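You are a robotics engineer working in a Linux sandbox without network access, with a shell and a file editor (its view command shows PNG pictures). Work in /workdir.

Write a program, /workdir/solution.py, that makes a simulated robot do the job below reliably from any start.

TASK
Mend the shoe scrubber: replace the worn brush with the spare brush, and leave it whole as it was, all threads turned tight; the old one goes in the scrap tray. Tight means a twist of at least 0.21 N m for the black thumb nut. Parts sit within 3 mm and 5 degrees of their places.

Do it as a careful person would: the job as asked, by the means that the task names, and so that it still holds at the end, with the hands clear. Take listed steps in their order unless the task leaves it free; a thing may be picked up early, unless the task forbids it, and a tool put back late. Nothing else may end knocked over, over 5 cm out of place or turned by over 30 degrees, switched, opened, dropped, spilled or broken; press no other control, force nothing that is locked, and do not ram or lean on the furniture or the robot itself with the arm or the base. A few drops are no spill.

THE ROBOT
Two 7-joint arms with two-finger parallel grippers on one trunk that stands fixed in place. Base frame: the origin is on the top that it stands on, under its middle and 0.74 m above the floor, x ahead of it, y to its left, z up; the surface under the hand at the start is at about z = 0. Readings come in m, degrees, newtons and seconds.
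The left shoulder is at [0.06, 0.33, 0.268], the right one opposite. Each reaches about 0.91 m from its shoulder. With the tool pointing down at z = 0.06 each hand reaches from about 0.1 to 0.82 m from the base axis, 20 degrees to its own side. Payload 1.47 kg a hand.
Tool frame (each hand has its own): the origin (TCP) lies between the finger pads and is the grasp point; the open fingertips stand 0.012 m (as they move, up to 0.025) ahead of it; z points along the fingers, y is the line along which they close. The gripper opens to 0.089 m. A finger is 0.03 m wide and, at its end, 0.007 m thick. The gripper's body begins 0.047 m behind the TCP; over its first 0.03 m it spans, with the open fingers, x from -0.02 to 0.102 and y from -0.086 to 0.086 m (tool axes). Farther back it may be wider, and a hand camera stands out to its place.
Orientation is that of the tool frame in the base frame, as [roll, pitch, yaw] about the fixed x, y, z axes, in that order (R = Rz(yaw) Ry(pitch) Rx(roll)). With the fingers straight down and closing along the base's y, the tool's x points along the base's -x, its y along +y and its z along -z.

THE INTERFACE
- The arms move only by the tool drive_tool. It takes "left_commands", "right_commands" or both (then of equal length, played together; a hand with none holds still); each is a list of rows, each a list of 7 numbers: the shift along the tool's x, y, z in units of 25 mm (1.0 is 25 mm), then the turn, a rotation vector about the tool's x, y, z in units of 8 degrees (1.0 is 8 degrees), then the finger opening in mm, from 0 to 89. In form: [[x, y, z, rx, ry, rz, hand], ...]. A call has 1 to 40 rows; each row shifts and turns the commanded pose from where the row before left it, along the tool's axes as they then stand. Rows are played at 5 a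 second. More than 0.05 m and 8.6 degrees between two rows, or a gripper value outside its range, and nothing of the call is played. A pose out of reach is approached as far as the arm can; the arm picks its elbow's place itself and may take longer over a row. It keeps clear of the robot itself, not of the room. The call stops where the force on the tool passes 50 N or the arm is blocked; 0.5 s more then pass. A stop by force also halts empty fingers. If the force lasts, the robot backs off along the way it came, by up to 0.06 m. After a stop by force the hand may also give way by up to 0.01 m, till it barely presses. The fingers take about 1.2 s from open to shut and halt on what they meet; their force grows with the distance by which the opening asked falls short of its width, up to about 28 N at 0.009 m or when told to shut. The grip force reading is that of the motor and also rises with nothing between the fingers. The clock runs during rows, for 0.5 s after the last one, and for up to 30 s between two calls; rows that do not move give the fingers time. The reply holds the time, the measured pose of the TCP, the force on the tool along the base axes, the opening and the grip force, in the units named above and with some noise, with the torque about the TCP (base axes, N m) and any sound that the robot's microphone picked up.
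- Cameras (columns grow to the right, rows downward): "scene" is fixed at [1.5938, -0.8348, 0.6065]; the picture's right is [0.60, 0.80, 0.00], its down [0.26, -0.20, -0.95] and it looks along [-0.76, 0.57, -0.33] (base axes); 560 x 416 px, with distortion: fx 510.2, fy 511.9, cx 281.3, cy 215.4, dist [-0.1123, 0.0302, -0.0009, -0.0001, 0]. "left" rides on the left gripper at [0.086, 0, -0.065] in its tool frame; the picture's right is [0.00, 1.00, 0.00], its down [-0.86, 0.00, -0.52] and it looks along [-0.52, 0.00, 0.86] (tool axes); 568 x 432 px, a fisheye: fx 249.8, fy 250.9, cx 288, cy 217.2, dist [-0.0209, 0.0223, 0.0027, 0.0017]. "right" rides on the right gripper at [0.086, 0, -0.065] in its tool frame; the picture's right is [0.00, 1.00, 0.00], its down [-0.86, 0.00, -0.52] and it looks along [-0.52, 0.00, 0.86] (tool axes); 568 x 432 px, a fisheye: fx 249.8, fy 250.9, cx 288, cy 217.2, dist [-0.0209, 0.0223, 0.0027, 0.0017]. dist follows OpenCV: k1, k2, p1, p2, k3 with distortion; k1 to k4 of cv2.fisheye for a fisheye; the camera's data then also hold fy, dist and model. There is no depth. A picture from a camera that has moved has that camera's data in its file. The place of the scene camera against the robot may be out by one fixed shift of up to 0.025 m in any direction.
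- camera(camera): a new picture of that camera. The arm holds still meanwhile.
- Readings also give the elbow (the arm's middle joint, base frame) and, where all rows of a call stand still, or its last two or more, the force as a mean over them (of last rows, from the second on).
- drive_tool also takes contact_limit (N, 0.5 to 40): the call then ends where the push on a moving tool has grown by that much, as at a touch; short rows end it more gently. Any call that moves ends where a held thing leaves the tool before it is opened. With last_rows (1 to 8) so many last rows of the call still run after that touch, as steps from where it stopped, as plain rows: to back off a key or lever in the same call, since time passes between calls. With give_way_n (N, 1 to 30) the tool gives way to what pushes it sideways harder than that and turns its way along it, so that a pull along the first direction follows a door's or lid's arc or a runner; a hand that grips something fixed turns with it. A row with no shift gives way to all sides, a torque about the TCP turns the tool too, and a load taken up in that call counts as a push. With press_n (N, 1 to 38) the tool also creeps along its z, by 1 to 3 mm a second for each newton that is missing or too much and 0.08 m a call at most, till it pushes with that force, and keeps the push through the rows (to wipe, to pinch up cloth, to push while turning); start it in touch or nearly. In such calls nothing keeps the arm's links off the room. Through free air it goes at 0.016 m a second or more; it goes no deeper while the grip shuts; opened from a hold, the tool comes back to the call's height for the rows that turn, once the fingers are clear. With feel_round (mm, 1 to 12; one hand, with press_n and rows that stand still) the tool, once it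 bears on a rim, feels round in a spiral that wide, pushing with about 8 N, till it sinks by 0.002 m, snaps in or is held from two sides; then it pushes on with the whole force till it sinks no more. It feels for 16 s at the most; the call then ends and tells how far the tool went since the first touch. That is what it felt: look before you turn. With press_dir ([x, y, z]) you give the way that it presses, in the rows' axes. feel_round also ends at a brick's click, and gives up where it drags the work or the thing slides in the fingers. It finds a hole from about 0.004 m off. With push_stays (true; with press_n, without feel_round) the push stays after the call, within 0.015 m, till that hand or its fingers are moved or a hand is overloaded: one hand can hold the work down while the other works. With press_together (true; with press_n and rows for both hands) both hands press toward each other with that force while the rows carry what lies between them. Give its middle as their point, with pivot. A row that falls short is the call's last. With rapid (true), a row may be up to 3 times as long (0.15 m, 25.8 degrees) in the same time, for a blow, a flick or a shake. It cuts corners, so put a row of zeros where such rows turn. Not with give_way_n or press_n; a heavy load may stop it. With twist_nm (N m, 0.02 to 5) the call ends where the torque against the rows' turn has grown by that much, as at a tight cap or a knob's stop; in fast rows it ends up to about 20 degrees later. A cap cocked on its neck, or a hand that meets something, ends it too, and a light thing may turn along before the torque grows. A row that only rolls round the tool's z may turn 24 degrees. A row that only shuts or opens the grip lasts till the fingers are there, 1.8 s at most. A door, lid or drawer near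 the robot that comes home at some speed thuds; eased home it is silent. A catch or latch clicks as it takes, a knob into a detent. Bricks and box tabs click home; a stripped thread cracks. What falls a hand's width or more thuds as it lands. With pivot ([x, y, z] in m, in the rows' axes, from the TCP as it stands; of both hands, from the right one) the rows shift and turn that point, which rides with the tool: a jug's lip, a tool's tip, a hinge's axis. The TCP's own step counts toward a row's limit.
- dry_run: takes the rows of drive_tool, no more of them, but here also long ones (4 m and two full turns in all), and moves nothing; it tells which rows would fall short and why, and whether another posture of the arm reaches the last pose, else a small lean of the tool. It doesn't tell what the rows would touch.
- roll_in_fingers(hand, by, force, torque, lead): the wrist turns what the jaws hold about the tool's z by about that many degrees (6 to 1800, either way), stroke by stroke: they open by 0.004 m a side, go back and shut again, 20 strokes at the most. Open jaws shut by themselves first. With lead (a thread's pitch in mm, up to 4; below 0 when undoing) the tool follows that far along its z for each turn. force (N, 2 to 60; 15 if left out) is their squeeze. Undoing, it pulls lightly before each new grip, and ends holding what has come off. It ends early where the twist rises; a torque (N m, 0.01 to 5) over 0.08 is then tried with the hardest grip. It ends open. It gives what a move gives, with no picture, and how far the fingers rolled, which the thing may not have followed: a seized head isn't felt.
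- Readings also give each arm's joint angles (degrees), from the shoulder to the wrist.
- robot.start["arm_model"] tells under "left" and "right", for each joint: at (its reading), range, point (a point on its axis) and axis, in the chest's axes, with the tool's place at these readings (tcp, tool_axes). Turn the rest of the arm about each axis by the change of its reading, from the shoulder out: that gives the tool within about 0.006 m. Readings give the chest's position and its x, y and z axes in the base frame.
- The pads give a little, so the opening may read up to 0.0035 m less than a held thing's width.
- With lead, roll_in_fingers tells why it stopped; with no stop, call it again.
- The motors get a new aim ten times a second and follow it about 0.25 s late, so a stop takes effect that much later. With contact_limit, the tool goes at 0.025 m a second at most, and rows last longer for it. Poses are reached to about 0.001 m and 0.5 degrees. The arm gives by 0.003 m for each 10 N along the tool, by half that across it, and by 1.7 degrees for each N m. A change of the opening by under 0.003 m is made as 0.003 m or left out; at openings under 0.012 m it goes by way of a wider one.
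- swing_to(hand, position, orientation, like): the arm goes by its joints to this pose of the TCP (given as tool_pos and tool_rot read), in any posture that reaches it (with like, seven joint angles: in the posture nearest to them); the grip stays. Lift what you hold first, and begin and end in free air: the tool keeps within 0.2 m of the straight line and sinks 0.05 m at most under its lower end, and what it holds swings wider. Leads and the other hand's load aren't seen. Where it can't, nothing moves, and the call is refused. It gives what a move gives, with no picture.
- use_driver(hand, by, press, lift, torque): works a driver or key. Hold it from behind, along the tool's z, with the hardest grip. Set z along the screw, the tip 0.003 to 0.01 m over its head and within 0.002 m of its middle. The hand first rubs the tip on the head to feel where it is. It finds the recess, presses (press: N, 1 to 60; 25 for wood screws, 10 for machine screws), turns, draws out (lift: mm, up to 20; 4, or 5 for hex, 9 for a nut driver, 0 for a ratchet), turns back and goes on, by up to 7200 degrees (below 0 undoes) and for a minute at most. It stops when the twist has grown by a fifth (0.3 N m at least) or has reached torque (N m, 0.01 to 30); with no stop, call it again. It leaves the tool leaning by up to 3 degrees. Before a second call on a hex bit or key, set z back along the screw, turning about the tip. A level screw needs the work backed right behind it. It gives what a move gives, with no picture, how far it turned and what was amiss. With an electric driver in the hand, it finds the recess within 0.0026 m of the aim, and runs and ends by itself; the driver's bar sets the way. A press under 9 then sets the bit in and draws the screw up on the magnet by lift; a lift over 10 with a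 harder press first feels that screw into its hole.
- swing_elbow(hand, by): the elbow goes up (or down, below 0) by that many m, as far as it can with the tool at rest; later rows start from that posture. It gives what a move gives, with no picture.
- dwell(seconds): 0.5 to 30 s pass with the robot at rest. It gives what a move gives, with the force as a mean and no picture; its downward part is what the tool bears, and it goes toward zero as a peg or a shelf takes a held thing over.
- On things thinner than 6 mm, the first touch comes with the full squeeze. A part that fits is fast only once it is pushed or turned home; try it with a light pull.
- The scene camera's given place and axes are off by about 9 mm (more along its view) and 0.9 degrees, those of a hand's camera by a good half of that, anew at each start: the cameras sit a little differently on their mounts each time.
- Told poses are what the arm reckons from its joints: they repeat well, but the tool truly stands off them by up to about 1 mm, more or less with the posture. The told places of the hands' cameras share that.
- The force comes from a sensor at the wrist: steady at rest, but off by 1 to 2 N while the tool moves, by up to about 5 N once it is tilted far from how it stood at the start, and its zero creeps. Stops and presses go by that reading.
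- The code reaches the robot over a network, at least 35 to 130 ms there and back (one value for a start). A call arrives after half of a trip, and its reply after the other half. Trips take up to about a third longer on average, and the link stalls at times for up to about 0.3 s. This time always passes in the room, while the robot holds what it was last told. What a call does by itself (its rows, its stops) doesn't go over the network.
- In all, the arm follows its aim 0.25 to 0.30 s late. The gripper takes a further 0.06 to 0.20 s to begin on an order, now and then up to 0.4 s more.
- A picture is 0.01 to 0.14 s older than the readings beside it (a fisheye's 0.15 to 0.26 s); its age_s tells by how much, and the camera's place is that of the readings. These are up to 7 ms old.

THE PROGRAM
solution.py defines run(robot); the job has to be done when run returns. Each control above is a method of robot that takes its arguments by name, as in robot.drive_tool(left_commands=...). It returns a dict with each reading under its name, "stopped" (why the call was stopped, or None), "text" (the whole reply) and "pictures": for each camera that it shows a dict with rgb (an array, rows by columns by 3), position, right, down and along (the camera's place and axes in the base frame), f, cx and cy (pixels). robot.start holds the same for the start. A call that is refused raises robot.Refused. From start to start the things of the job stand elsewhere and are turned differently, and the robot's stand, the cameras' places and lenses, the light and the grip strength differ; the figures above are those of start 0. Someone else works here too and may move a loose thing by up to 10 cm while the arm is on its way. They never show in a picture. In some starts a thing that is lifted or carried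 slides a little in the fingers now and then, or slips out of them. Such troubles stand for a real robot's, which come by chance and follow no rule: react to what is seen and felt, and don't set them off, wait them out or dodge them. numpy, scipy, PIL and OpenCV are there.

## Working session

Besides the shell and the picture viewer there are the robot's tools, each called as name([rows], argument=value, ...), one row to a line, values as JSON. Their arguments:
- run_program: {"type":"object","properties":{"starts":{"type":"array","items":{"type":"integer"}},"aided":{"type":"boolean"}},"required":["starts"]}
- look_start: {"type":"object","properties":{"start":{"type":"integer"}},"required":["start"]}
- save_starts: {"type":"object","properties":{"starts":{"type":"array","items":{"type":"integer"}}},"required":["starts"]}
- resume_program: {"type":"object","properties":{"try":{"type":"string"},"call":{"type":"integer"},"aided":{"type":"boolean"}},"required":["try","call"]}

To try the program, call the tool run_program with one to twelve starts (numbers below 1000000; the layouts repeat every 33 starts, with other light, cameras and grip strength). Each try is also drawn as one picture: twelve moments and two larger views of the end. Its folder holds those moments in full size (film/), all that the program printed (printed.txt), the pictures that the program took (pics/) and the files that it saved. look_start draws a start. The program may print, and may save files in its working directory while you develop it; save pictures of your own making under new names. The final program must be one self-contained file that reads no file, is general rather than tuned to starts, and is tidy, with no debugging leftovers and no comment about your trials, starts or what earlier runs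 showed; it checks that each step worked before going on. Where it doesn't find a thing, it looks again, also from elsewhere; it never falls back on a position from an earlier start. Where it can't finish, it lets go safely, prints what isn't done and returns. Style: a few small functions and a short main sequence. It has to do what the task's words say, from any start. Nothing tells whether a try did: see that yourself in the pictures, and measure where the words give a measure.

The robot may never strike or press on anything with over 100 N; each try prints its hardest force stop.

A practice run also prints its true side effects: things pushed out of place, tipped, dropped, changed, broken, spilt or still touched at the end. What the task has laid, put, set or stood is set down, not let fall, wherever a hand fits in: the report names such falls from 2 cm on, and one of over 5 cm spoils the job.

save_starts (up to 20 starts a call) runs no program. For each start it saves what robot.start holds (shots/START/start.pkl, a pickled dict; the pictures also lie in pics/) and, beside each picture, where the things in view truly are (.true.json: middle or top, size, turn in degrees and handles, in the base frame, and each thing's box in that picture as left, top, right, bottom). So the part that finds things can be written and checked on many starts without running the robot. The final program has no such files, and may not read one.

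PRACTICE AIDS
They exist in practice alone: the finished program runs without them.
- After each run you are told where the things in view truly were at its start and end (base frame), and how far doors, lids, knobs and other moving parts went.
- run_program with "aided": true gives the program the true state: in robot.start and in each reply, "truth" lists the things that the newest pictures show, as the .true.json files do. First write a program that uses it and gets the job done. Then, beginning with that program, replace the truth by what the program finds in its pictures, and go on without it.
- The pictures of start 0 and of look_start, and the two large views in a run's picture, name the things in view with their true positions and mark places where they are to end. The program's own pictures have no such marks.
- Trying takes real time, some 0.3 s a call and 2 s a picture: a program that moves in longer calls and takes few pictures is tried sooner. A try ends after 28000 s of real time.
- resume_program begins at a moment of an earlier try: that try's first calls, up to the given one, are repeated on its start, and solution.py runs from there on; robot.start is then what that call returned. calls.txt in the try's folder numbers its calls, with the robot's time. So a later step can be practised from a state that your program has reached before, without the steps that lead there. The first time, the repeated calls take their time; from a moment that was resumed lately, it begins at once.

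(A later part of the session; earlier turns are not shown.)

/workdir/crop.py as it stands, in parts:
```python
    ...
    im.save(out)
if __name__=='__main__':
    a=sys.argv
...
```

View /workdir/v/a.png

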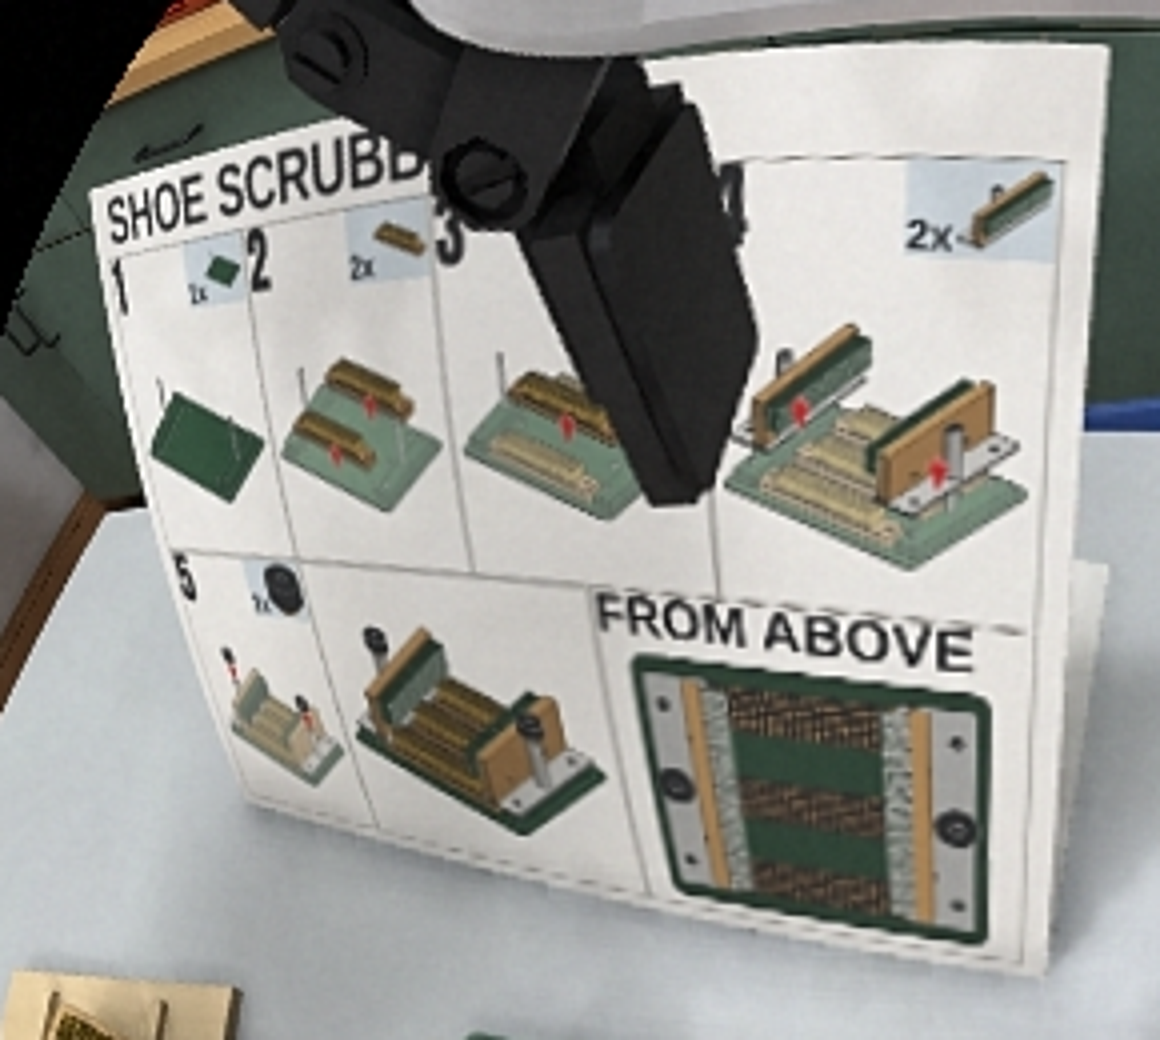

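View /workdir/v/b.png

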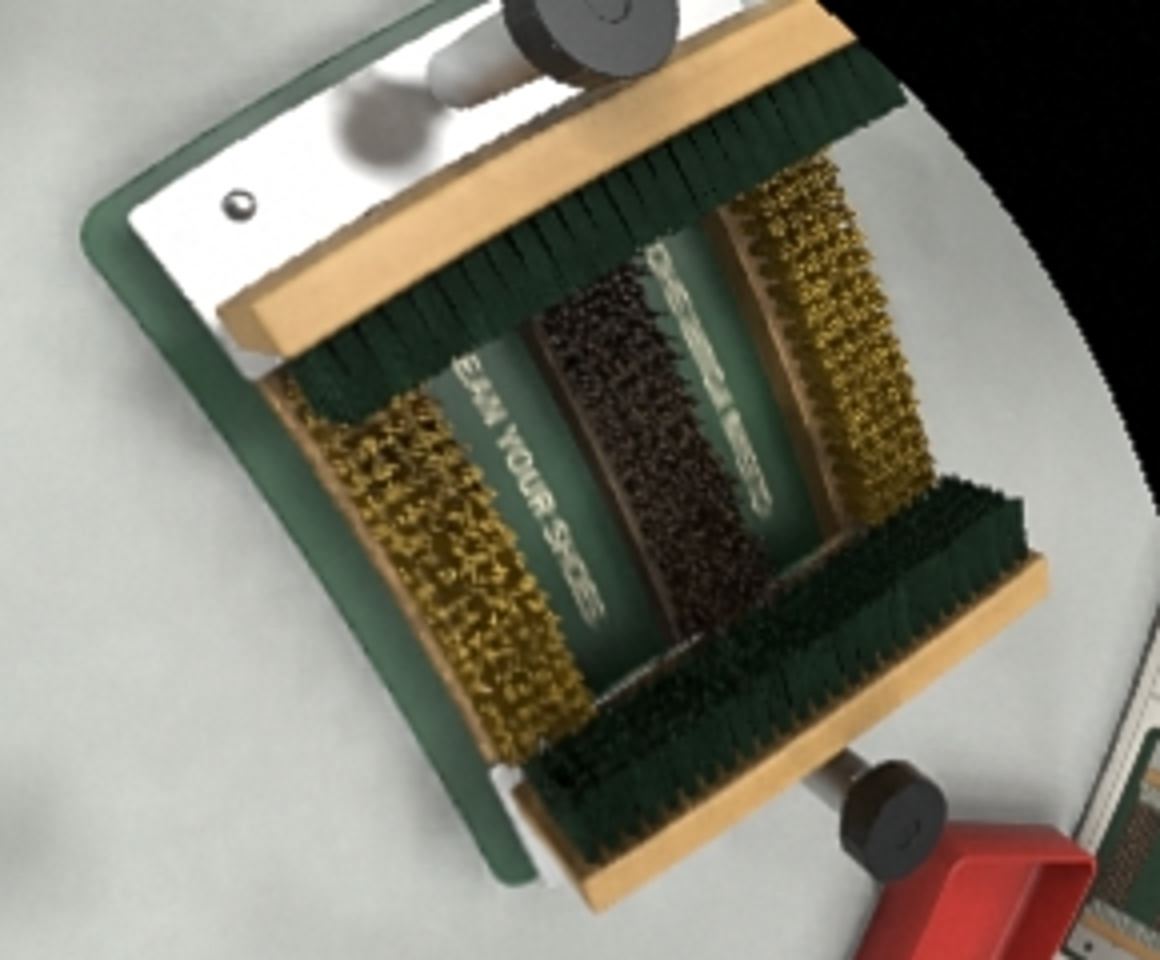

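View /workdir/v/ov1.png

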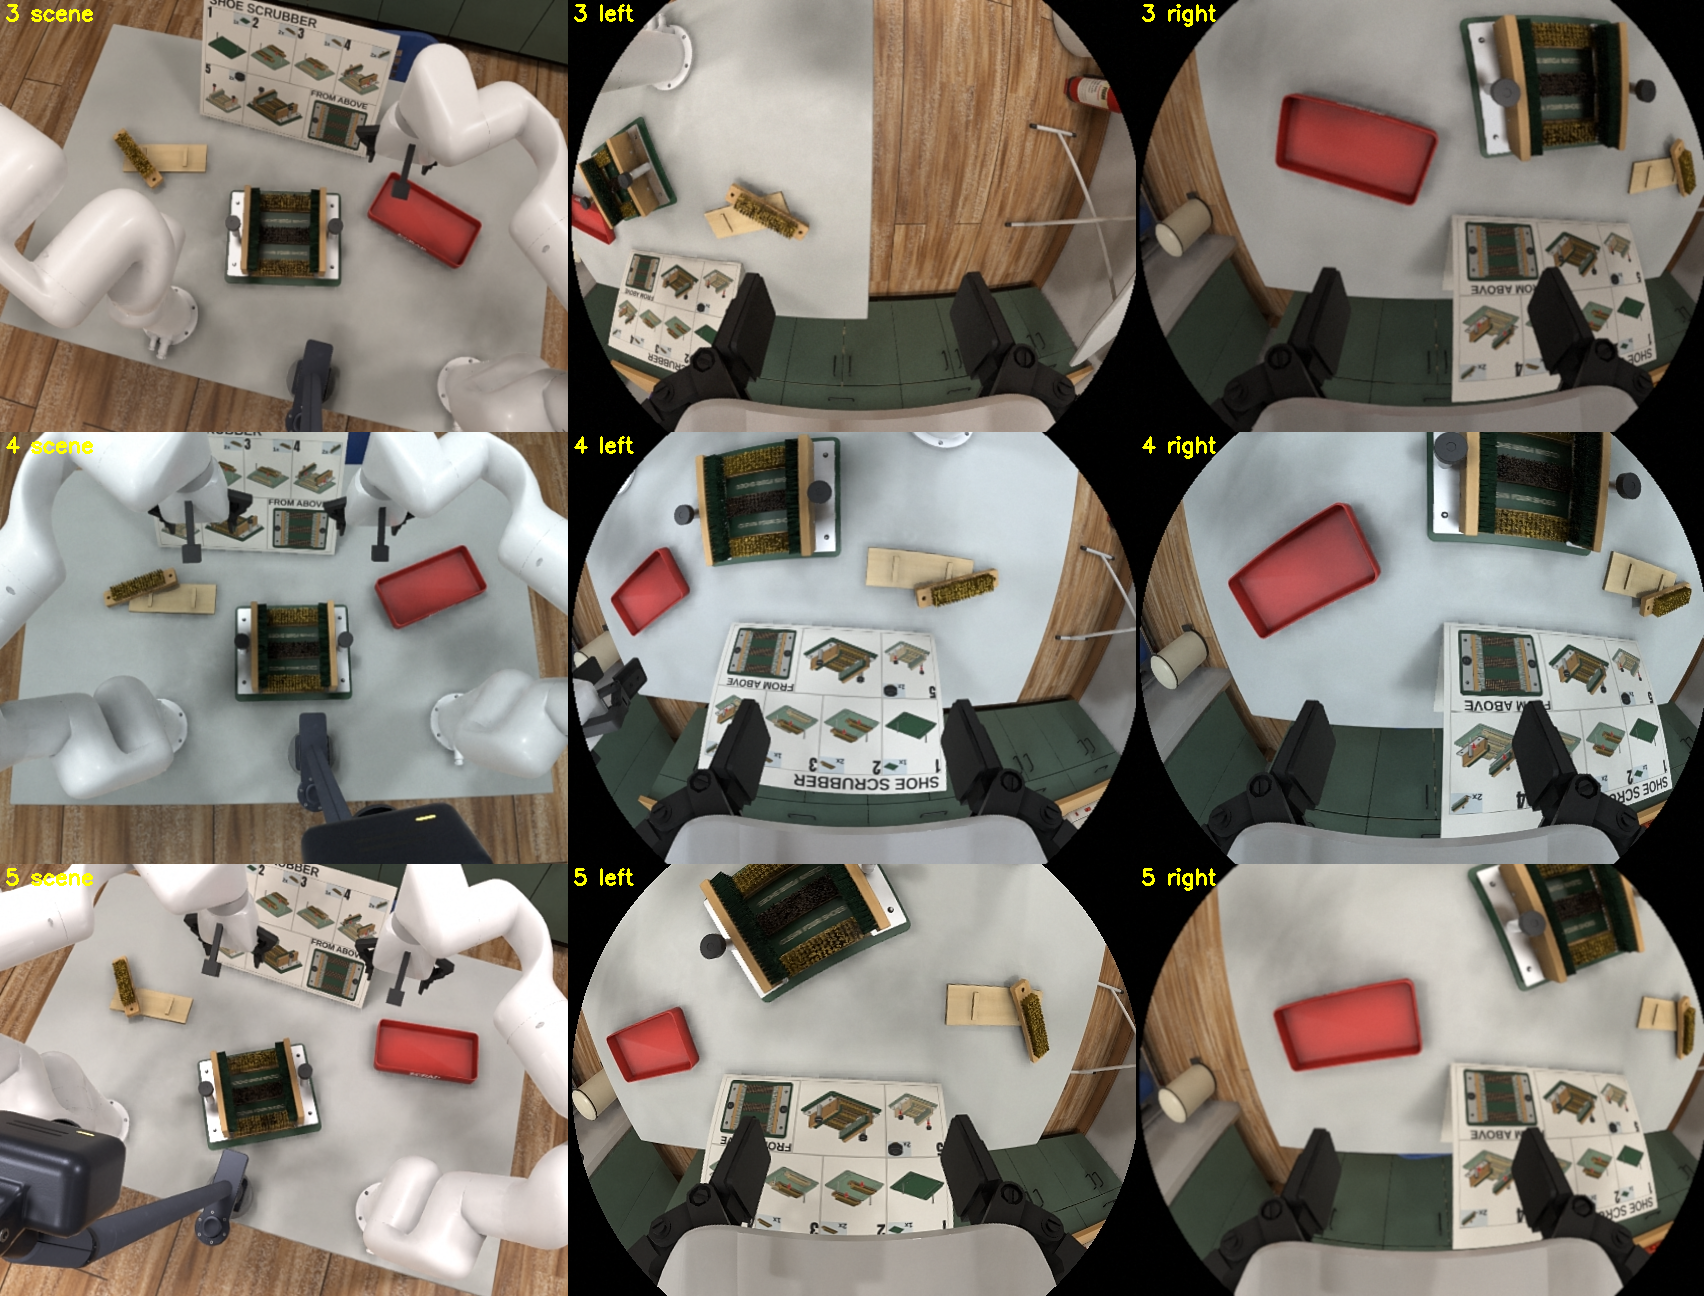

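View /workdir/v/ov2.png

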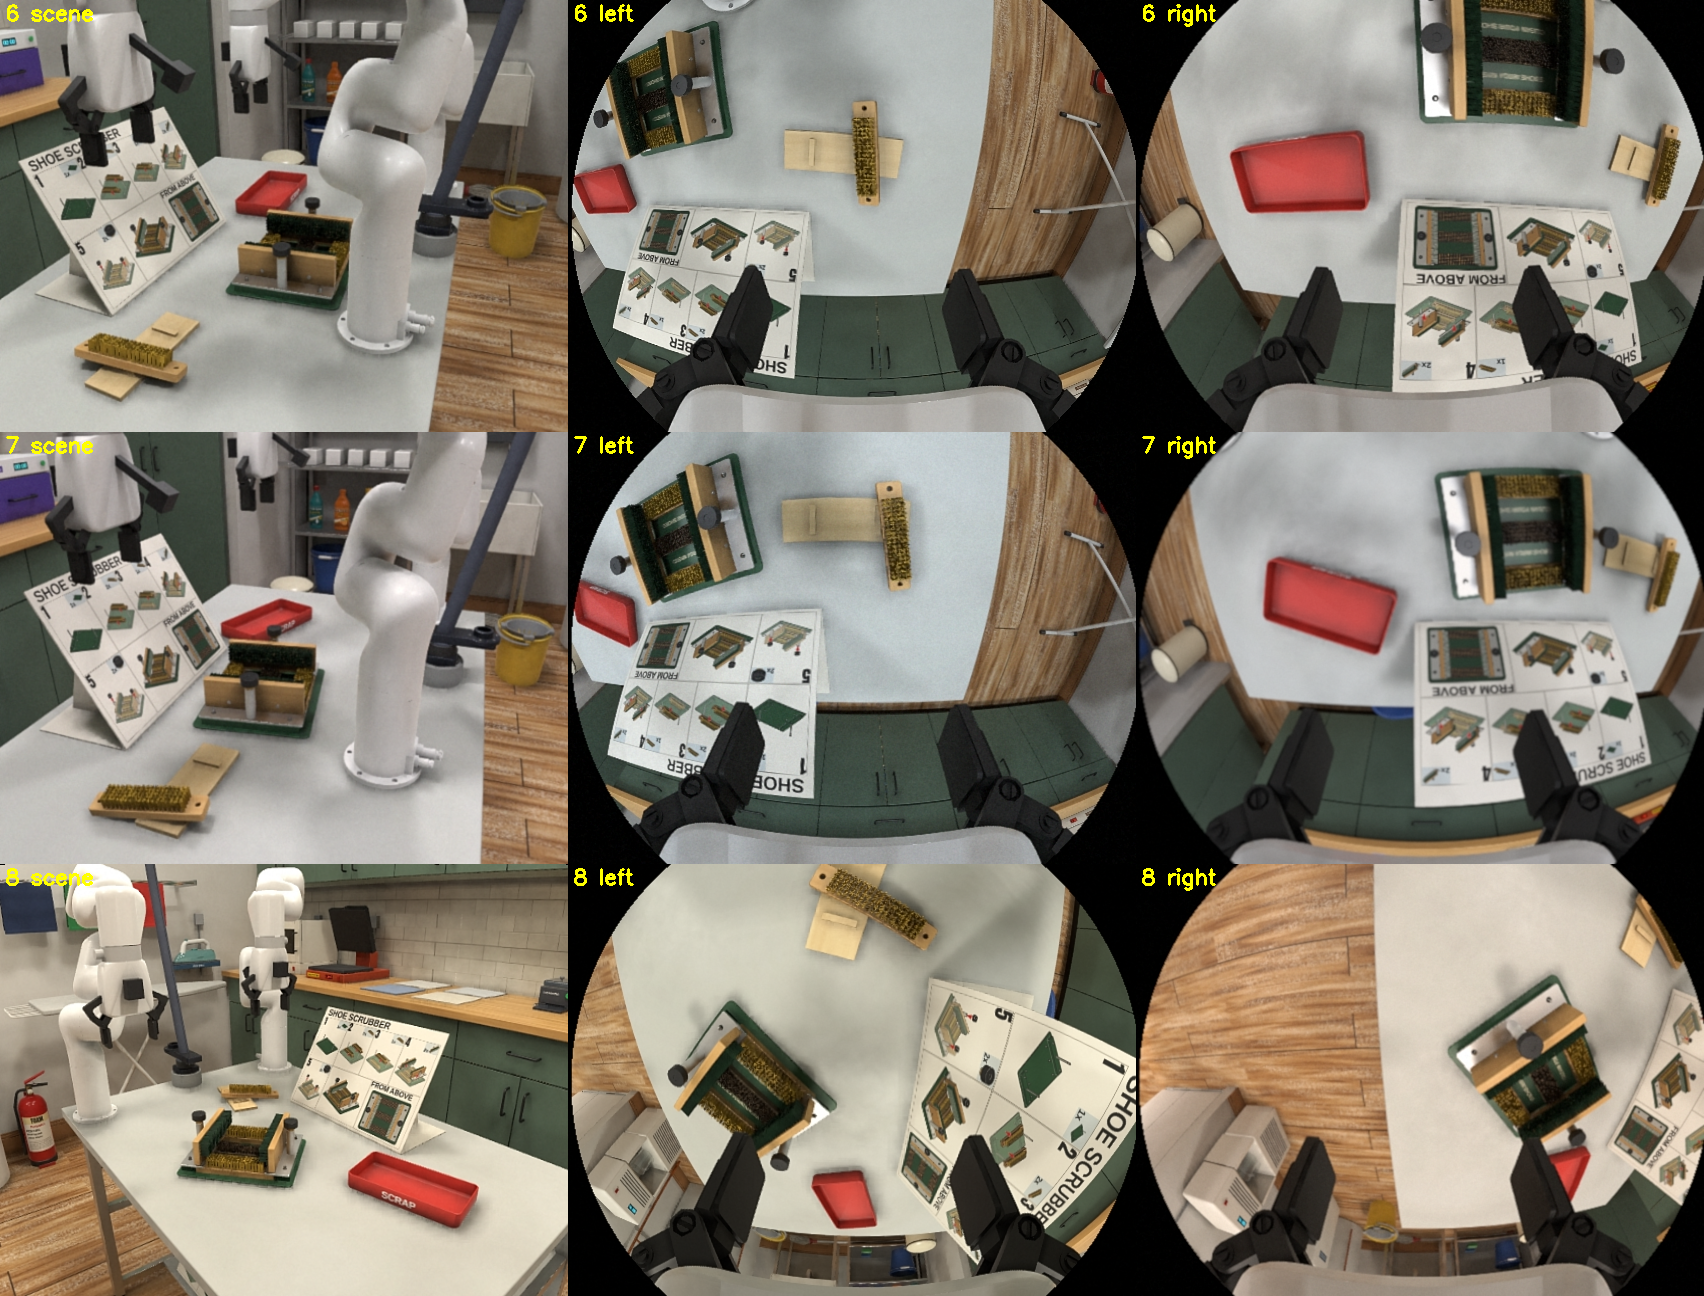

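```bash
mkdir -p /workdir/dev; cd /workdir/dev; cat > lib0.py <<'E'
import numpy as np, cv2, pickle, time
from scipy.spatial.transform import Rotation as Rot

def rpy(r): return Rot.from_euler('xyz', r, degrees=True).as_matrix()
def down(psi, pitch=0.0):
    c, s = np.cos(np.radians(psi)), np.sin(np.radians(psi))
    R = np.array([[-c, -s, 0], [-s, c, 0], [0, 0, -1.0]]).T
    return R @ Rot.from_euler('y', pitch, degrees=True).as_matrix()
def wrap(a): return (a + 180) % 360 - 180

class Bot:
    def __init__(s, robot):
        s.r = robot; s.last = robot.start; s.grip = {h: robot.start[h+'_gripper_width']*1000 for h in ('left','right')}
        s.shots = []
    def pose(s, h): return np.array(s.last[h+'_tool_pos']), rpy(s.last[h+'_tool_rot'])
    def psi(s,h):
        R=s.pose(h)[1]; return np.degrees(np.arctan2(-R[0,1],R[1,1]))
    def call(s, name, show=True, **k):
        out = getattr(s.r, name)(**k)
        if 'left_tool_pos' in out or 'right_tool_pos' in out: s.last = {**s.last, **out}
        return out
    def brief(s,h,tag=''):
        l=s.last
        print(tag,'t',l['clock'],l[h+'_tool_pos'],l[h+'_tool_rot'],'F',l[h+'_wrist_force'],'T',l[h+'_torque'],'w',l[h+'_gripper_width'],l[h+'_gripper_force'],'q',l[h+'_joint angles'],'stop',l['stopped'])
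    def rows(s, h, p, R, grip, step, turn, spin=None):
        p0, R0 = s.pose(h)
        if R is None: R = R0
        if spin is None: spin = 0.0
        Rs = Rot.from_euler('z', spin, degrees=True).as_matrix()
        rv = Rot.from_matrix((Rs@R0).T @ R).as_rotvec()
        n = int(max(1, np.ceil(np.linalg.norm(p - p0) / step), np.ceil((np.degrees(np.linalg.norm(rv))+abs(spin)) / turn)))
        rows = []; pc, Rc = p0, R0
        for i in range(1, n + 1):
            pn = p0 + (p - p0) * i / n
            Rn = Rot.from_euler('z', spin*i/n, degrees=True).as_matrix() @ R0 @ Rot.from_rotvec(rv * i / n).as_matrix()
            rows.append([*(Rc.T @ (pn - pc) / 0.025), *(np.degrees(Rot.from_matrix(Rc.T @ Rn).as_rotvec()) / 8), grip])
            pc, Rc = pn, Rn
        return [[float(x) for x in r] for r in rows]
    def spin_to(s,h,p,R):
        sh=np.array([0.06,0.33 if h=='left' else -0.33]); p0,R0=s.pose(h)
        az0=np.degrees(np.arctan2(*(p0[:2]-sh)[::-1])); az1=np.degrees(np.arctan2(*(p[:2]-sh)[::-1]))
        j7=s.last[h+'_joint angles'][6]*(1 if h=='left' else -1)
        rel0=j7+wrap(s.psi(h)-az0-180-j7)
        psi1=np.degrees(np.arctan2(-R[0,1],R[1,1]))
        rel1=wrap(psi1-az1-180)
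        return rel1-rel0+wrap(az1-az0)
    def move(s, h, p, R=None, grip=None, step=0.04, turn=8, **k):
        p=np.array(p,float)
        if grip is not None: s.grip[h] = grip
        spin=s.spin_to(h,p,R) if R is not None else 0
        rows = s.rows(h, p, R, s.grip[h], step, turn, spin)
        for i in range(0, len(rows), 40):
            out = s.call('drive_tool', **{h + '_commands': rows[i:i+40]}, **k)
            if out['stopped']: break
        return out
    def hand(s,h,w,n=1):
        s.grip[h]=w
        return s.call('drive_tool', **{h+'_commands':[[0,0,0,0,0,0,w]]*n})
    def look(s, h, tag=''):
        out = s.call('camera', camera=h)
        pic = out['pictures'][h]
        s.shots.append(dict(tag=tag, cam=h, pic=pic, state={k:v for k,v in s.last.items() if k not in('pictures',)}))
        return pic
    def save(s): pickle.dump(s.shots, open('shots.pkl','wb'))
def truth(robot, name):
    return [t for t in robot.start['truth'] if t['name']==name]
E
cat > p1.py <<'E'
def run(robot):
    b=Bot(robot)
    print(robot.start['truth'])
    print([k for k in dir(robot) if not k.startswith('_')])
    c=np.array([0.313,0.134,0]); 
    o=b.move('right',[0.3,-0.4,0.3]); print(o['text']); print(o.keys(), o['pictures'].keys())
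    h='left'
    for psi,pos,pitch in [(87,[0.313,0.134,0.2],0),(87,[0.313,0.24,0.15],0),(135,[0.313,0.2,0.16],0),(177,[0.313,0.134,0.16],0),(177,[0.313,0.24,0.15],0),(-93,[0.319,0.242,0.15],0),(-93,[0.319,0.30,0.12],0),(-93,[0.319,0.33,0.06],0),(-93,[0.36,0.42,0.13],0)]:
        b.move(h,pos,down(psi,pitch)); b.brief(h); b.call('dwell',seconds=0.5); b.look(h)
    for w in (70,50,35,20,10,0):
        o=b.hand(h,w); b.brief(h);b.call('dwell',seconds=0.5); b.look(h,f'w{w}')
    print(o['text'])
    b.move(h,[0.25,0.45,0.06],down(-93)); 
    for w in (0,12,20,32,45,60,75,89):
        b.hand(h,w)
        o=b.move(h,[0.25,0.45,0.032],down(-93))
        o=b.move(h,[0.25,0.45,0.0],contact_limit=3,step=0.002); b.brief(h,f'touch {w}')
        b.call('dwell',seconds=0.5); b.brief(h)
        o=b.move(h,[0.25,0.45,0.04]); b.brief(h,'up')
    print(o['text'])
    print(robot.dry_run(left_commands=[[0,0,0,0,0,20,89],[30,0,0,0,0,0,89]]))
    b.save()
E
cat lib0.py p1.py > ../solution.py
```

```text
(no output)
```

run_program(starts=[1], aided=true)

```text
start 1: the program ran to its end; ended at 91 s after 88 calls; force stops 0; side effects: none; picture: runs/003_start1/film.png
truly, at the start (base frame, m): shoe scrubber base middle [0.313, 0.134, 0.048], turned -93.0 degrees; spare brush middle [0.363, 0.414, 0.028], turned 81.0 degrees; yellow sole brush middle [0.239, 0.138, 0.023], turned -93.0 degrees; yellow sole brush middle [0.387, 0.13, 0.023], turned -93.0 degrees; green side brush middle [0.318, 0.223, 0.052], turned 87.0 degrees; green side brush middle [0.308, 0.045, 0.052], turned -93.0 degrees; black thumb nut middle [0.319, 0.242, 0.093], turned -93.0 degrees; black thumb nut middle [0.307, 0.026, 0.093], turned -93.0 degrees; worn brush middle [0.313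, 0.134, 0.023], turned -93.0 degrees; scrap top [0.398, -0.16, 0.004], turned -121.0 degrees; shoe scrubber leaflet middle [0.59, 0.214, 0.133], turned -98.0 degrees; scrap tray middle [0.398, -0.16, 0.018], turned -121.0 degrees; brush rest middle [0.381, 0.495, 0.008], turned -84.0 degrees
truly, at the end (base frame, m): shoe scrubber base middle [0.313, 0.134, 0.048], turned -93.0 degrees; spare brush middle [0.363, 0.414, 0.028], turned 81.0 degrees; yellow sole brush middle [0.239, 0.138, 0.023], turned -93.0 degrees; yellow sole brush middle [0.387, 0.13, 0.023], turned -93.0 degrees; green side brush middle [0.318, 0.223, 0.052], turned 87.0 degrees; green side brush middle [0.308, 0.045, 0.052], turned -93.0 degrees; black thumb nut middle [0.319, 0.242, 0.093], turned -93.0 degrees; black thumb nut middle [0.307, 0.026, 0.093], turned -93.0 degrees; worn brush middle [0.313, 0.134, 0.023], turned -93.0 degrees; scrap top [0.398, -0.16, 0.004], turned -121.0 degrees; brush rest middle [0.381, 0.495, 0.008], turned -84.0 degrees; scrap tray middle [0.398, -0.16, 0.018], turned -121.0 degrees; shoe scrubber leaflet middle [0.59, 0.214, 0.133], turned -98.0 degrees
5, -25.7, -10.5, 178.1, -9.9, 27.4, 60.4]
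left_elbow: [-0.017, 0.3039, 0.554]
right_tool_pos: [0.2998, -0.3999, 0.3006]
right_tool_rot: [180.0, 0.0, 180.0]
right_wrist_force: [0.0, -0.1, 0.2]
right_torque: [0.01, 0.0, 0.0]
right_gripper_width: 0.0887
right_gripper_force: 0.1
right_joint angles: [31.9, -56.5, -29.7, 141.0, -24.4, 91.5, -166.3]
right_elbow: [-0.112, -0.4681, 0.4681]
left joints allow a turn about the tool's z of: [270.0, -140.0]
chest position: [-0.0001, -0.0002, 0.2681]
chest axes: [[1.0, 0.0, 0.0], [0.0, 1.0, 0.0], [0.0, 0.0, 1.0]]
{'stopped': None, 'text': 'every row is in reach', 'every row is in reach': '', 'truth': [{'name': 'shoe scrubber base', 'centre': [0.313, 0.134, 0.048], 'size': [0.26, 0.216, 0.096], 'yaw': -93.0, 'tilt': 0, 'foot_top_z': [0.0, 0.096]}, {'name': 'spare brush', 'centre': [0.363, 0.414, 0.028], 'size': [0.176, 0.036, 0.032], 'yaw': 81.0, 'tilt': 8, 'foot_top_z': [0.0, 0.056]}, {'name': 'yellow sole brush', 'centre': [0.239, 0.138, 0.023], 'size': [0.176, 0.036, 0.032], 'yaw': -93.0, 'tilt': 0, 'foot_top_z': [0.007, 0.039]}, {'name': 'yellow sole brush', 'centre': [0.387, 0.13, 0.023], 'size': [0.176, 0.036, 0.032], 'yaw': -93.0, 'tilt': 0, 'foot_top_z': [0.007, 0.039]}, {'name': 'green side brush', 'centre': [0.318, 0.223, 0.052], 'size': [0.066, 0.19, 0.062], 'yaw': 87.0, 'tilt': 0, 'foot_top_z': [0.021, 0.083]}, {'name': 'green side brush', 'centre': [0.308, 0.045, 0.052], 'size': [0.066, 0.19, 0.062], 'yaw': -93.0, 'tilt': 0, 'foot_top_z': [0.021, 0.083]}, {'name': 'black thumb nut', 'centre': [0.319, 0.242, 0.093], 'size': [0.032, 0.032, 0.021], 'yaw': -93.0, 'tilt': 0, 'foot_top_z': [0.083, 0.104]}, {'name': 'black thumb nut', 'centre': [0.307, 0.026, 0.093], 'size': [0.032, 0.032, 0.021], 'yaw': -93.0, 'tilt': 0, 'foot_top_z': [0.083, 0.104]}, {'name': 'worn brush',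 'centre': [0.313, 0.134, 0.023], 'size': [0.176, 0.036, 0.032], 'yaw': -93.0, 'tilt': 0, 'foot_top_z': [0.007, 0.039]}, {'name': 'scrap', 'top': [0.398, -0.16, 0.004], 'size': [0.234, 0.114], 'yaw': -121.0}, {'name': 'brush rest', 'centre': [0.381, 0.495, 0.008], 'size': [0.2, 0.07, 0.015], 'yaw': -84.0, 'tilt': 0, 'foot_top_z': [0.0, 0.015]}, {'name': 'scrap tray', 'centre': [0.398, -0.16, 0.018], 'size': [0.24, 0.12, 0.035], 'yaw': -121.0, 'tilt': 0, 'foot_top_z': [0.0, 0.035]}, {'name': 'shoe scrubber leaflet', 'centre': [0.59, 0.214, 0.133], 'size': [0.42, 0.193, 0.265], 'yaw': -98.0, 'tilt': 0, 'foot_top_z': [0.0, 0.265]}], 'pictures': {}}
```

```bash
cd /workdir; ls runs/003_start1 runs/003_start1/pics | head -60; tail -n +2 runs/003_start1/printed.txt | cut -c1-260 | head -90
```

```text
runs/003_start1:
calls.txt
film
film.png
pics
printed.txt
shots.pkl
solution.py

runs/003_start1/pics:
000_left.json
000_left.png
000_right.json
000_right.png
000_scene.json
000_scene.png
005_left.json
005_left.png
008_left.json
008_left.png
012_left.json
012_left.png
015_left.json
015_left.png
019_left.json
019_left.png
023_left.json
023_left.png
026_left.json
026_left.png
029_left.json
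029_left.png
033_left.json
033_left.png
036_left.json
036_left.png
040_left.json
040_left.png
043_left.json
043_left.png
046_left.json
046_left.png
050_left.json
050_left.png
053_left.json
053_left.png
['Refused', 'start']
clock: 2.8
left_tool_pos: [0.3317, 0.3226, 0.3589]
left_tool_rot: [-180.0, 0.1, -179.9]
left_wrist_force: [0.2, 0.0, 0.1]
left_torque: [0.0, 0.03, 0.0]
left_gripper_width: 0.0887
left_gripper_force: 0.0
left_joint angles: [61.9, -53.7, -33.1, 127.4, -26.6, 100.1, -144.1]
left_elbow: [-0.014, 0.529, 0.4769]
right_tool_pos: [0.2998, -0.4006, 0.2993]
right_tool_rot: [179.7, 0.1, -179.9]
right_wrist_force: [0.1, -0.1, 0.0]
right_torque: [0.01, 0.02, 0.0]
right_gripper_width: 0.0887
right_gripper_force: 0.0
right_joint angles: [31.9, -56.7, -30.0, 141.2, -24.4, 91.3, -166.5]
right_elbow: [-0.113, -0.4679, 0.4671]
right joints allow a turn about the tool's z of: [360.0, -80.0]
chest position: [-0.0001, -0.0002, 0.2681]
chest axes: [[1.0, 0.0, 0.0], [0.0, 1.0, 0.0], [0.0, 0.0, 1.0]]
dict_keys(['stopped', 'text', 'clock', 'left_tool_pos', 'left_tool_rot', 'left_wrist_force', 'left_torque', 'left_gripper_width', 'left_gripper_force', 'left_joint angles', 'left_elbow', 'right_tool_pos', 'right_tool_rot', 'right_wrist_force', 'right_torque', 
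 t 5.6 [0.3125, 0.1341, 0.1999] [179.9, 0.0, -92.8] F [-0.3, 0.1, 0.3] T [-0.01, -0.05, 0.0] w 0.0887 0.1 q [48.3, -28.4, -9.7, 148.0, -5.3, 60.2, -50.5] stop None
 t 7.9 [0.3124, 0.2398, 0.1505] [-179.9, 0.1, -93.0] F [0.2, -0.1, -0.1] T [0.02, 0.03, -0.01] w 0.0887 0.0 q [39.4, -38.2, -20.1, 161.7, -15.1, 55.7, -61.0] stop None
 t 11.0 [0.3136, 0.1999, 0.1604] [-179.9, 0.3, -44.8] F [0.2, 0.1, 0.2] T [-0.01, 0.03, -0.01] w 0.0887 0.0 q [33.2, -32.8, -5.9, 158.1, -4.1, 54.9, -14.2] stop None
 t 14.0 [0.3126, 0.1335, 0.1599] [179.8, -0.2, -3.0] F [0.0, 0.3, 0.0] T [-0.03, 0.0, 0.01] w 0.0887 0.1 q [29.3, -24.9, 8.5, 152.6, 4.6, 51.9, 31.2] stop None
 t 16.3 [0.3129, 0.2407, 0.1503] [179.8, 0.0, -3.1] F [-0.2, -0.2, -0.2] T [0.03, -0.03, 0.0] w 0.0887 0.0 q [22.8, -36.3, -3.6, 162.2, -2.4, 54.0, 18.3] stop None
 t 20.4 [0.3188, 0.2419, 0.1497] [-179.8, 0.1, 87.1] F [-0.1, 0.1, -0.3] T [0.0, 0.0, 0.0] w 0.0887 0.0 q [3.3, -35.7, 15.7, 161.0, 11.4, 54.4, 96.6] stop None
 t 22.6 [0.3192, 0.3, 0.1198] [179.9, 0.2, 87.3] F [-0.1, -0.1, -0.4] T [0.03, 0.0, 0.01] w 0.0887 0.2 q [-2.1, -34.5, 9.7, 166.4, 7.6, 47.9, 88.1] stop None
 t 24.7 [0.3191, 0.3304, 0.0604] [-179.6, 0.3, 86.7] F [-0.2, -0.3, -0.1] T [0.05, -0.03, 0.01] w 0.0887 0.1 q [-6.0, -21.9, 7.1, 170.3, 5.5, 32.0, 82.6] stop None
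 t 27.2 [0.3594, 0.4205, 0.1305] [179.8, 0.1, 87.2] F [-0.2, -0.3, -0.1] T [0.05, -0.03, 0.0] w 0.0887 0.2 q [-15.1, -22.6, -1.8, 156.5, -0.8, 46.0, 70.9] stop None
 t 29.5 [0.3596, 0.4201, 0.1303] [179.8, 0.0, 87.2] F [0.3, -0.6, -0.1] T [0.1, 0.05, 0.0] w 0.07 0.0 q [-15.1, -22.6, -1.7, 156.5, -0.9, 45.9, 71.1] stop None
 t 31.8 [0.3596, 0.4201, 0.1302] [179.8, 0.0, 87.2] F [-0.1, -0.5, 0.1] T [0.08, -0.02, 0.0] w 0.05 0.0 q [-15.1, -22.6, -1.7, 156.6, -0.9, 45.9, 71.1] stop None
 t 34.1 [0.3596, 0.4201, 0.1302] [179.8, 0.0, 87.2] F [0.1, -0.1, 0.0] T [0.02, 0.01, -0.01] w 0.0347 0.0 q [-15.1, -22.6, -1.7, 156.6, -0.9, 45.9, 71.1] stop None
 t 36.5 [0.3595, 0.42, 0.1302] [179.8, 0.0, 87.2] F [-0.1, -0.4, -0.4] T [0.06, -0.02, 0.0] w 0.0201 0.1 q [-15.1, -22.6, -1.7, 156.6, -0.9, 45.9, 71.1] stop None
 t 38.8 [0.3595, 0.42, 0.1301] [179.8, 0.0, 87.2] F [0.3, -0.4, -0.2] T [0.06, 0.04, 0.0] w 0.0099 0.0 q [-15.1, -22.6, -1.7, 156.6, -0.9, 45.9, 71.1] stop None
 t 41.1 [0.3606, 0.4206, 0.1299] [179.8, 0.0, 87.2] F [0.0, -0.4, -0.2] T [0.06, 0.01, 0.01] w 0.0 22.8 q [-15.1, -22.4, -1.7, 156.4, -0.9, 45.8, 71.1] stop None
clock: 41.1
left_tool_pos: [0.3606, 0.4206, 0.1299]
left_tool_rot: [179.8, 0.0, 87.2]
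left_wrist_force: [0.0, -0.4, -0.2]
left_mean force: [0.04, -0.26, -0.11]
left_torque: [0.06, 0.01, 0.01]
left_gripper_width: 0.0
left_gripper_force: 22.8
left_joint angles: [-15.1, -22.4, -1.7, 156.4, -0.9, 45.8, 71.1]
left_elbow: [-0.0012, 0.315, 0.5589]
right_tool_pos: [0.2998, -0.3999, 0.3006]
right_tool_rot: [180.0, 0.0, 180.0]
right_wrist_force: [-0.2, -0.1, 0.1]
right_mean force: [-0.17, -0.11, 0.15]
right_torque: [0.01, -0.02, 0.0]
right_gripper_width: 0.0887
right_gripper_force: 0.1
right_joint angles: [31.9, -56.5, -29.7, 141.0, -24.4, 91.5, -166.3]
right_elbow: [-0.112, -0.4681, 0.4681]
left joints allow a turn about the tool's z of: [290.0, -150.0]
chest position: [-0.0001, -0.0002, 0.2681]
chest axes: [[1.0, 0.0, 0.0], [0.0, 1.0, 0.0], [0.0, 0.0, 1.0]]
touch 0 t 47.1 [0.2507, 0.4507, 0.0244] [-179.8, 0.3, 87.1] F [0.0, -0.1, 0.2] T [0.0, -0.06, 0.0] w 0.0 22.7 q [-24.1, -19.4, -12.3, 177.6, -10.5, 22.0, 61.2] stop stopped in row 7 (left hand): the force on the tool changed by as much as was asked; the comman
 t 48.2 [0.2504, 0.4505, 0.0244] [-179.9, 0.3, 87.1] F [0.3, -0.1, 0.3] T [0.03, 0.02, 0.0] w 0.0 22.7 q [-24.1, -19.5, -12.3, 177.6, -10.5, 22.1, 61.1] stop None
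up t 49.0 [0.2494, 0.4498, 0.0391] [-179.9, 0.3, 87.1] F [-0.2, -0.1, -0.1] T [0.01, -0.05, 0.01] w 0.0 22.9 q [-24.5, -25.2, -11.8, 177.7, -10.5, 27.8, 61.2] stop None
touch 12 t 52.7 [0.2501, 0.4504, 0.0252] [179.7, 0.1, 87.1] F [0.2, -0.2, 0.4] T [0.03, 0.0, -0.01] w 0.0119 0.0 q [-24.4, -20.1, -12.1, 178.0, -10.6, 21.8, 61.1] stop stopped in row 6 (left hand): the force on the tool changed by as much as was asked; the com
 t 53.8 [0.2501, 0.4504, 0.0252] [179.7, 0.1, 87.1] F [0.2, 0.0, 0.2] T [0.02, 0.01, -0.01] w 0.0119 0.1 q [-24.4, -20.1, -12.2, 178.1, -10.6, 21.8, 61.0] stop None
up t 54.5 [0.2493, 0.4494, 0.0396] [179.7, 0.1, 87.1] F [-0.2, -0.4, -0.3] T [0.06, -0.02, 0.0] w 0.0119 0.1 q [-24.7, -25.8, -11.7, 178.1, -10.5, 27.4, 61.1] stop None
touch 20 t 58.1 [0.2505, 0.45, 0.0253] [179.8, -0.1, 86.8] F [0.1, -0.4, 0.5] T [0.01, 0.02, 0.0] w 0.0201 0.0 q [-24.5, -20.0, -11.7, 178.0, -10.6, 21.8, 61.2] stop stopped in row 5 (left hand): the force on the tool changed by as much as was asked; the comma
 t 59.2 [0.2505, 0.45, 0.0253] [179.8, -0.1, 86.8] F [0.1, -0.3, 0.3] T [0.03, 0.0, 0.0] w 0.0201 0.1 q [-24.5, -20.1, -11.6, 178.0, -10.7, 21.8, 61.2] stop None
up t 60.0 [0.2498, 0.4494, 0.0397] [179.8, -0.2, 86.8] F [-0.2, -0.4, -0.3] T [0.06, -0.02, 0.0] w 0.0201 0.1 q [-24.9, -25.7, -11.2, 178.1, -10.6, 27.3, 61.2] stop None
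touch 32 t 63.7 [0.2509, 0.4503, 0.0248] [180.0, 0.0, 86.8] F [0.1, -0.1, 0.6] T [0.0, 0.01, 0.0] w 0.032 0.1 q [-24.5, -19.6, -11.5, 177.8, -10.4, 21.8, 61.1] stop stopped in row 6 (left hand): the force on the tool changed by as much as was asked; the comman
 t 64.8 [0.2509, 0.4503, 0.0248] [180.0, 0.0, 86.9] F [-0.1, -0.1, 0.2] T [0.02, -0.03, 0.01] w 0.032 0.2 q [-24.5, -19.6, -11.5, 177.8, -10.4, 21.8, 61.1] stop None
up t 65.5 [0.2494, 0.4496, 0.0402] [-180.0, -0.1, 86.8] F [0.1, -0.1, -0.1] T [0.02, 0.01, 0.0] w 0.032 0.0 q [-24.9, -25.7, -11.1, 177.9, -10.4, 27.7, 61.1] stop None
touch 45 t 69.3 [0.2503, 0.4502, 0.0234] [-180.0, 0.0, 87.1] F [0.3, -0.2, 0.7] T [0.0, 0.0, 0.0] w 0.0449 0.1 q [-24.7, -19.3, -11.4, 177.9, -10.3, 21.4, 61.2] stop stopped in row 6 (left hand): the force on the tool changed by as much as was asked; the comma
 t 70.4 [0.2503, 0.4502, 0.0234] [-180.0, 0.0, 87.1] F [-0.1, -0.1, 0.3] T [0.01, -0.04, 0.0] w 0.0449 0.0 q [-24.7, -19.3, -11.4, 177.9, -10.3, 21.4, 61.3] stop None
up t 71.2 [0.2496, 0.4497, 0.0405] [-180.0, 0.0, 87.1] F [-0.1, -0.2, -0.3] T [0.02, -0.02, -0.01] w 0.0449 0.0 q [-25.0, -25.7, -10.9, 177.9, -10.2, 27.8, 61.2] stop None
touch 60 t 75.2 [0.2501, 0.4499, 0.021] [-180.0, 0.0, 87.1] F [0.2, 0.0, 0.3] T [-0.01, 0.0, 0.0] w 0.0598 0.1 q [-24.8, -18.4, -11.2, 178.0, -10.2, 20.4, 61.2] stop stopped in row 7 (left hand): the force on the tool changed by as much as was asked; the comma
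 t 76.2 [0.25, 0.4498, 0.021] [-180.0, 0.0, 87.1] F [0.1, -0.1, 0.3] T [0.02, 0.0, -0.01] w 0.0598 0.1 q [-24.8, -18.4, -11.2, 178.0, -10.2, 20.4, 61.2] stop None
up t 77.0 [0.2499, 0.45, 0.0395] [-180.0, -0.1, 87.1] F [0.1, 0.0, -0.4] T [0.0, 0.01, 0.0] w 0.0598 0.0 q [-25.1, -25.4, -10.8, 177.8, -10.1, 27.4, 61.1] stop None
touch 75 t 81.5 [0.2503, 0.4503, 0.0171] [-180.0, 0.0, 87.1] F [0.5, -0.4, 1.0] T [0.01, 0.04, 0.01] w 0.0748 0.2 q [-24.8, -16.9, -11.1, 177.9, -10.0, 18.9, 61.1] stop stopped in row 10 (left hand): the force on the tool changed by as much as was asked; the c
 t 82.5 [0.2503, 0.4503, 0.0171] [-180.0, 0.0, 87.1] F [0.4, -0.2, 0.9] T [0.02, 0.01, 0.01] w 0.0748 0.1 q [-24.9, -16.9, -11.1, 177.9, -10.0, 18.9, 61.1] stop None
up t 84.1 [0.2503, 0.4508, 0.0407] [-180.0, 0.0, 87.1] F [0.1, 0.0, -0.2] T [0.0, 0.01, 0.0] w 0.0748 0.1 q [-25.3, -25.5, -10.7, 177.7, -9.9, 27.8, 60.9] stop None
touch 89 t 89.1 [0.2504, 0.4496, 0.0123] [179.9, -0.1, 86.6] F [0.5, -0.1, 0.6] T [0.0, 0.03, 0.01] w 0.0887 0.2 q [-24.8, -15.0, -11.0, 178.0, -9.9, 16.9, 60.6] stop stopped in row 12 (left hand): the force on the tool changed by as much as was asked; the com
 t 90.2 [0.2503, 0.4496, 0.0123] [180.0, -0.1, 86.5] F [0.0, -0.2, 0.0] T [0.0, 0.0, 0.0] w 0.0887 0.1 q [-24.8, -15.0, -11.0, 178.0, -9.9, 16.9, 60.6] stop None
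up t 91.0 [0.2493, 0.4501, 0.0398] [179.8, -0.1, 86.6] F [0.3, -0.2, -0.4] T [0.03, 0.04, 0.0] w 0.0887 0.1 q [-25.5, -25.7, -10.5, 178.1, -9.9, 27.4, 60.4] stop None
clock: 91.0
left_tool_pos: [0.2493, 0.4501, 0.0398]
left_tool_rot: [179.8, -0.1, 86.6]
left_wrist_force: [0.3, -0.2, -0.4]
left_torque: [0.03, 0.04, 0.0]
left_gripper_width: 0.0887
left_gripper_force: 0.1
```

```bash
cd /workdir; cat > mont.py <<'E'
import sys, pickle, cv2, numpy as np
from PIL import Image
def mont(ims,cols,out,labels=None):
    h,w=ims[0].shape[:2]
    rows=(len(ims)+cols-1)//cols
    M=np.zeros((rows*h,cols*w,3),np.uint8)
    for i,im in enumerate(ims):
        im=np.ascontiguousarray(cv2.resize(im,(w,h)))
        cv2.putText(im,str(labels[i] if labels else i),(4,16),0,0.55,(255,0,255),2)
        M[i//cols*h:(i//cols+1)*h,i%cols*w:(i%cols+1)*w]=im
    Image.fromarray(M).save(out)
if __name__=='__main__':
    S=pickle.load(open(sys.argv[1]+'/shots.pkl','rb'))
    idx=eval(sys.argv[2]) if len(sys.argv)>2 else range(len(S))
    cols=int(sys.argv[3]) if len(sys.argv)>3 else 3
    k=float(sys.argv[4]) if len(sys.argv)>4 else 1
    box=eval(sys.argv[5]) if len(sys.argv)>5 else (0,0,568,432)
    mont([cv2.resize(S[i]['pic']['rgb'][box[1]:box[3],box[0]:box[2]],None,fx=k,fy=k,interpolation=cv2.INTER_CUBIC) for i in idx],cols,'v/a.png',[f"{i} {S[i]['tag']}" for i in idx])
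E
python3 mont.py runs/003_start1 "range(9)"
```

```text
(no output)
```

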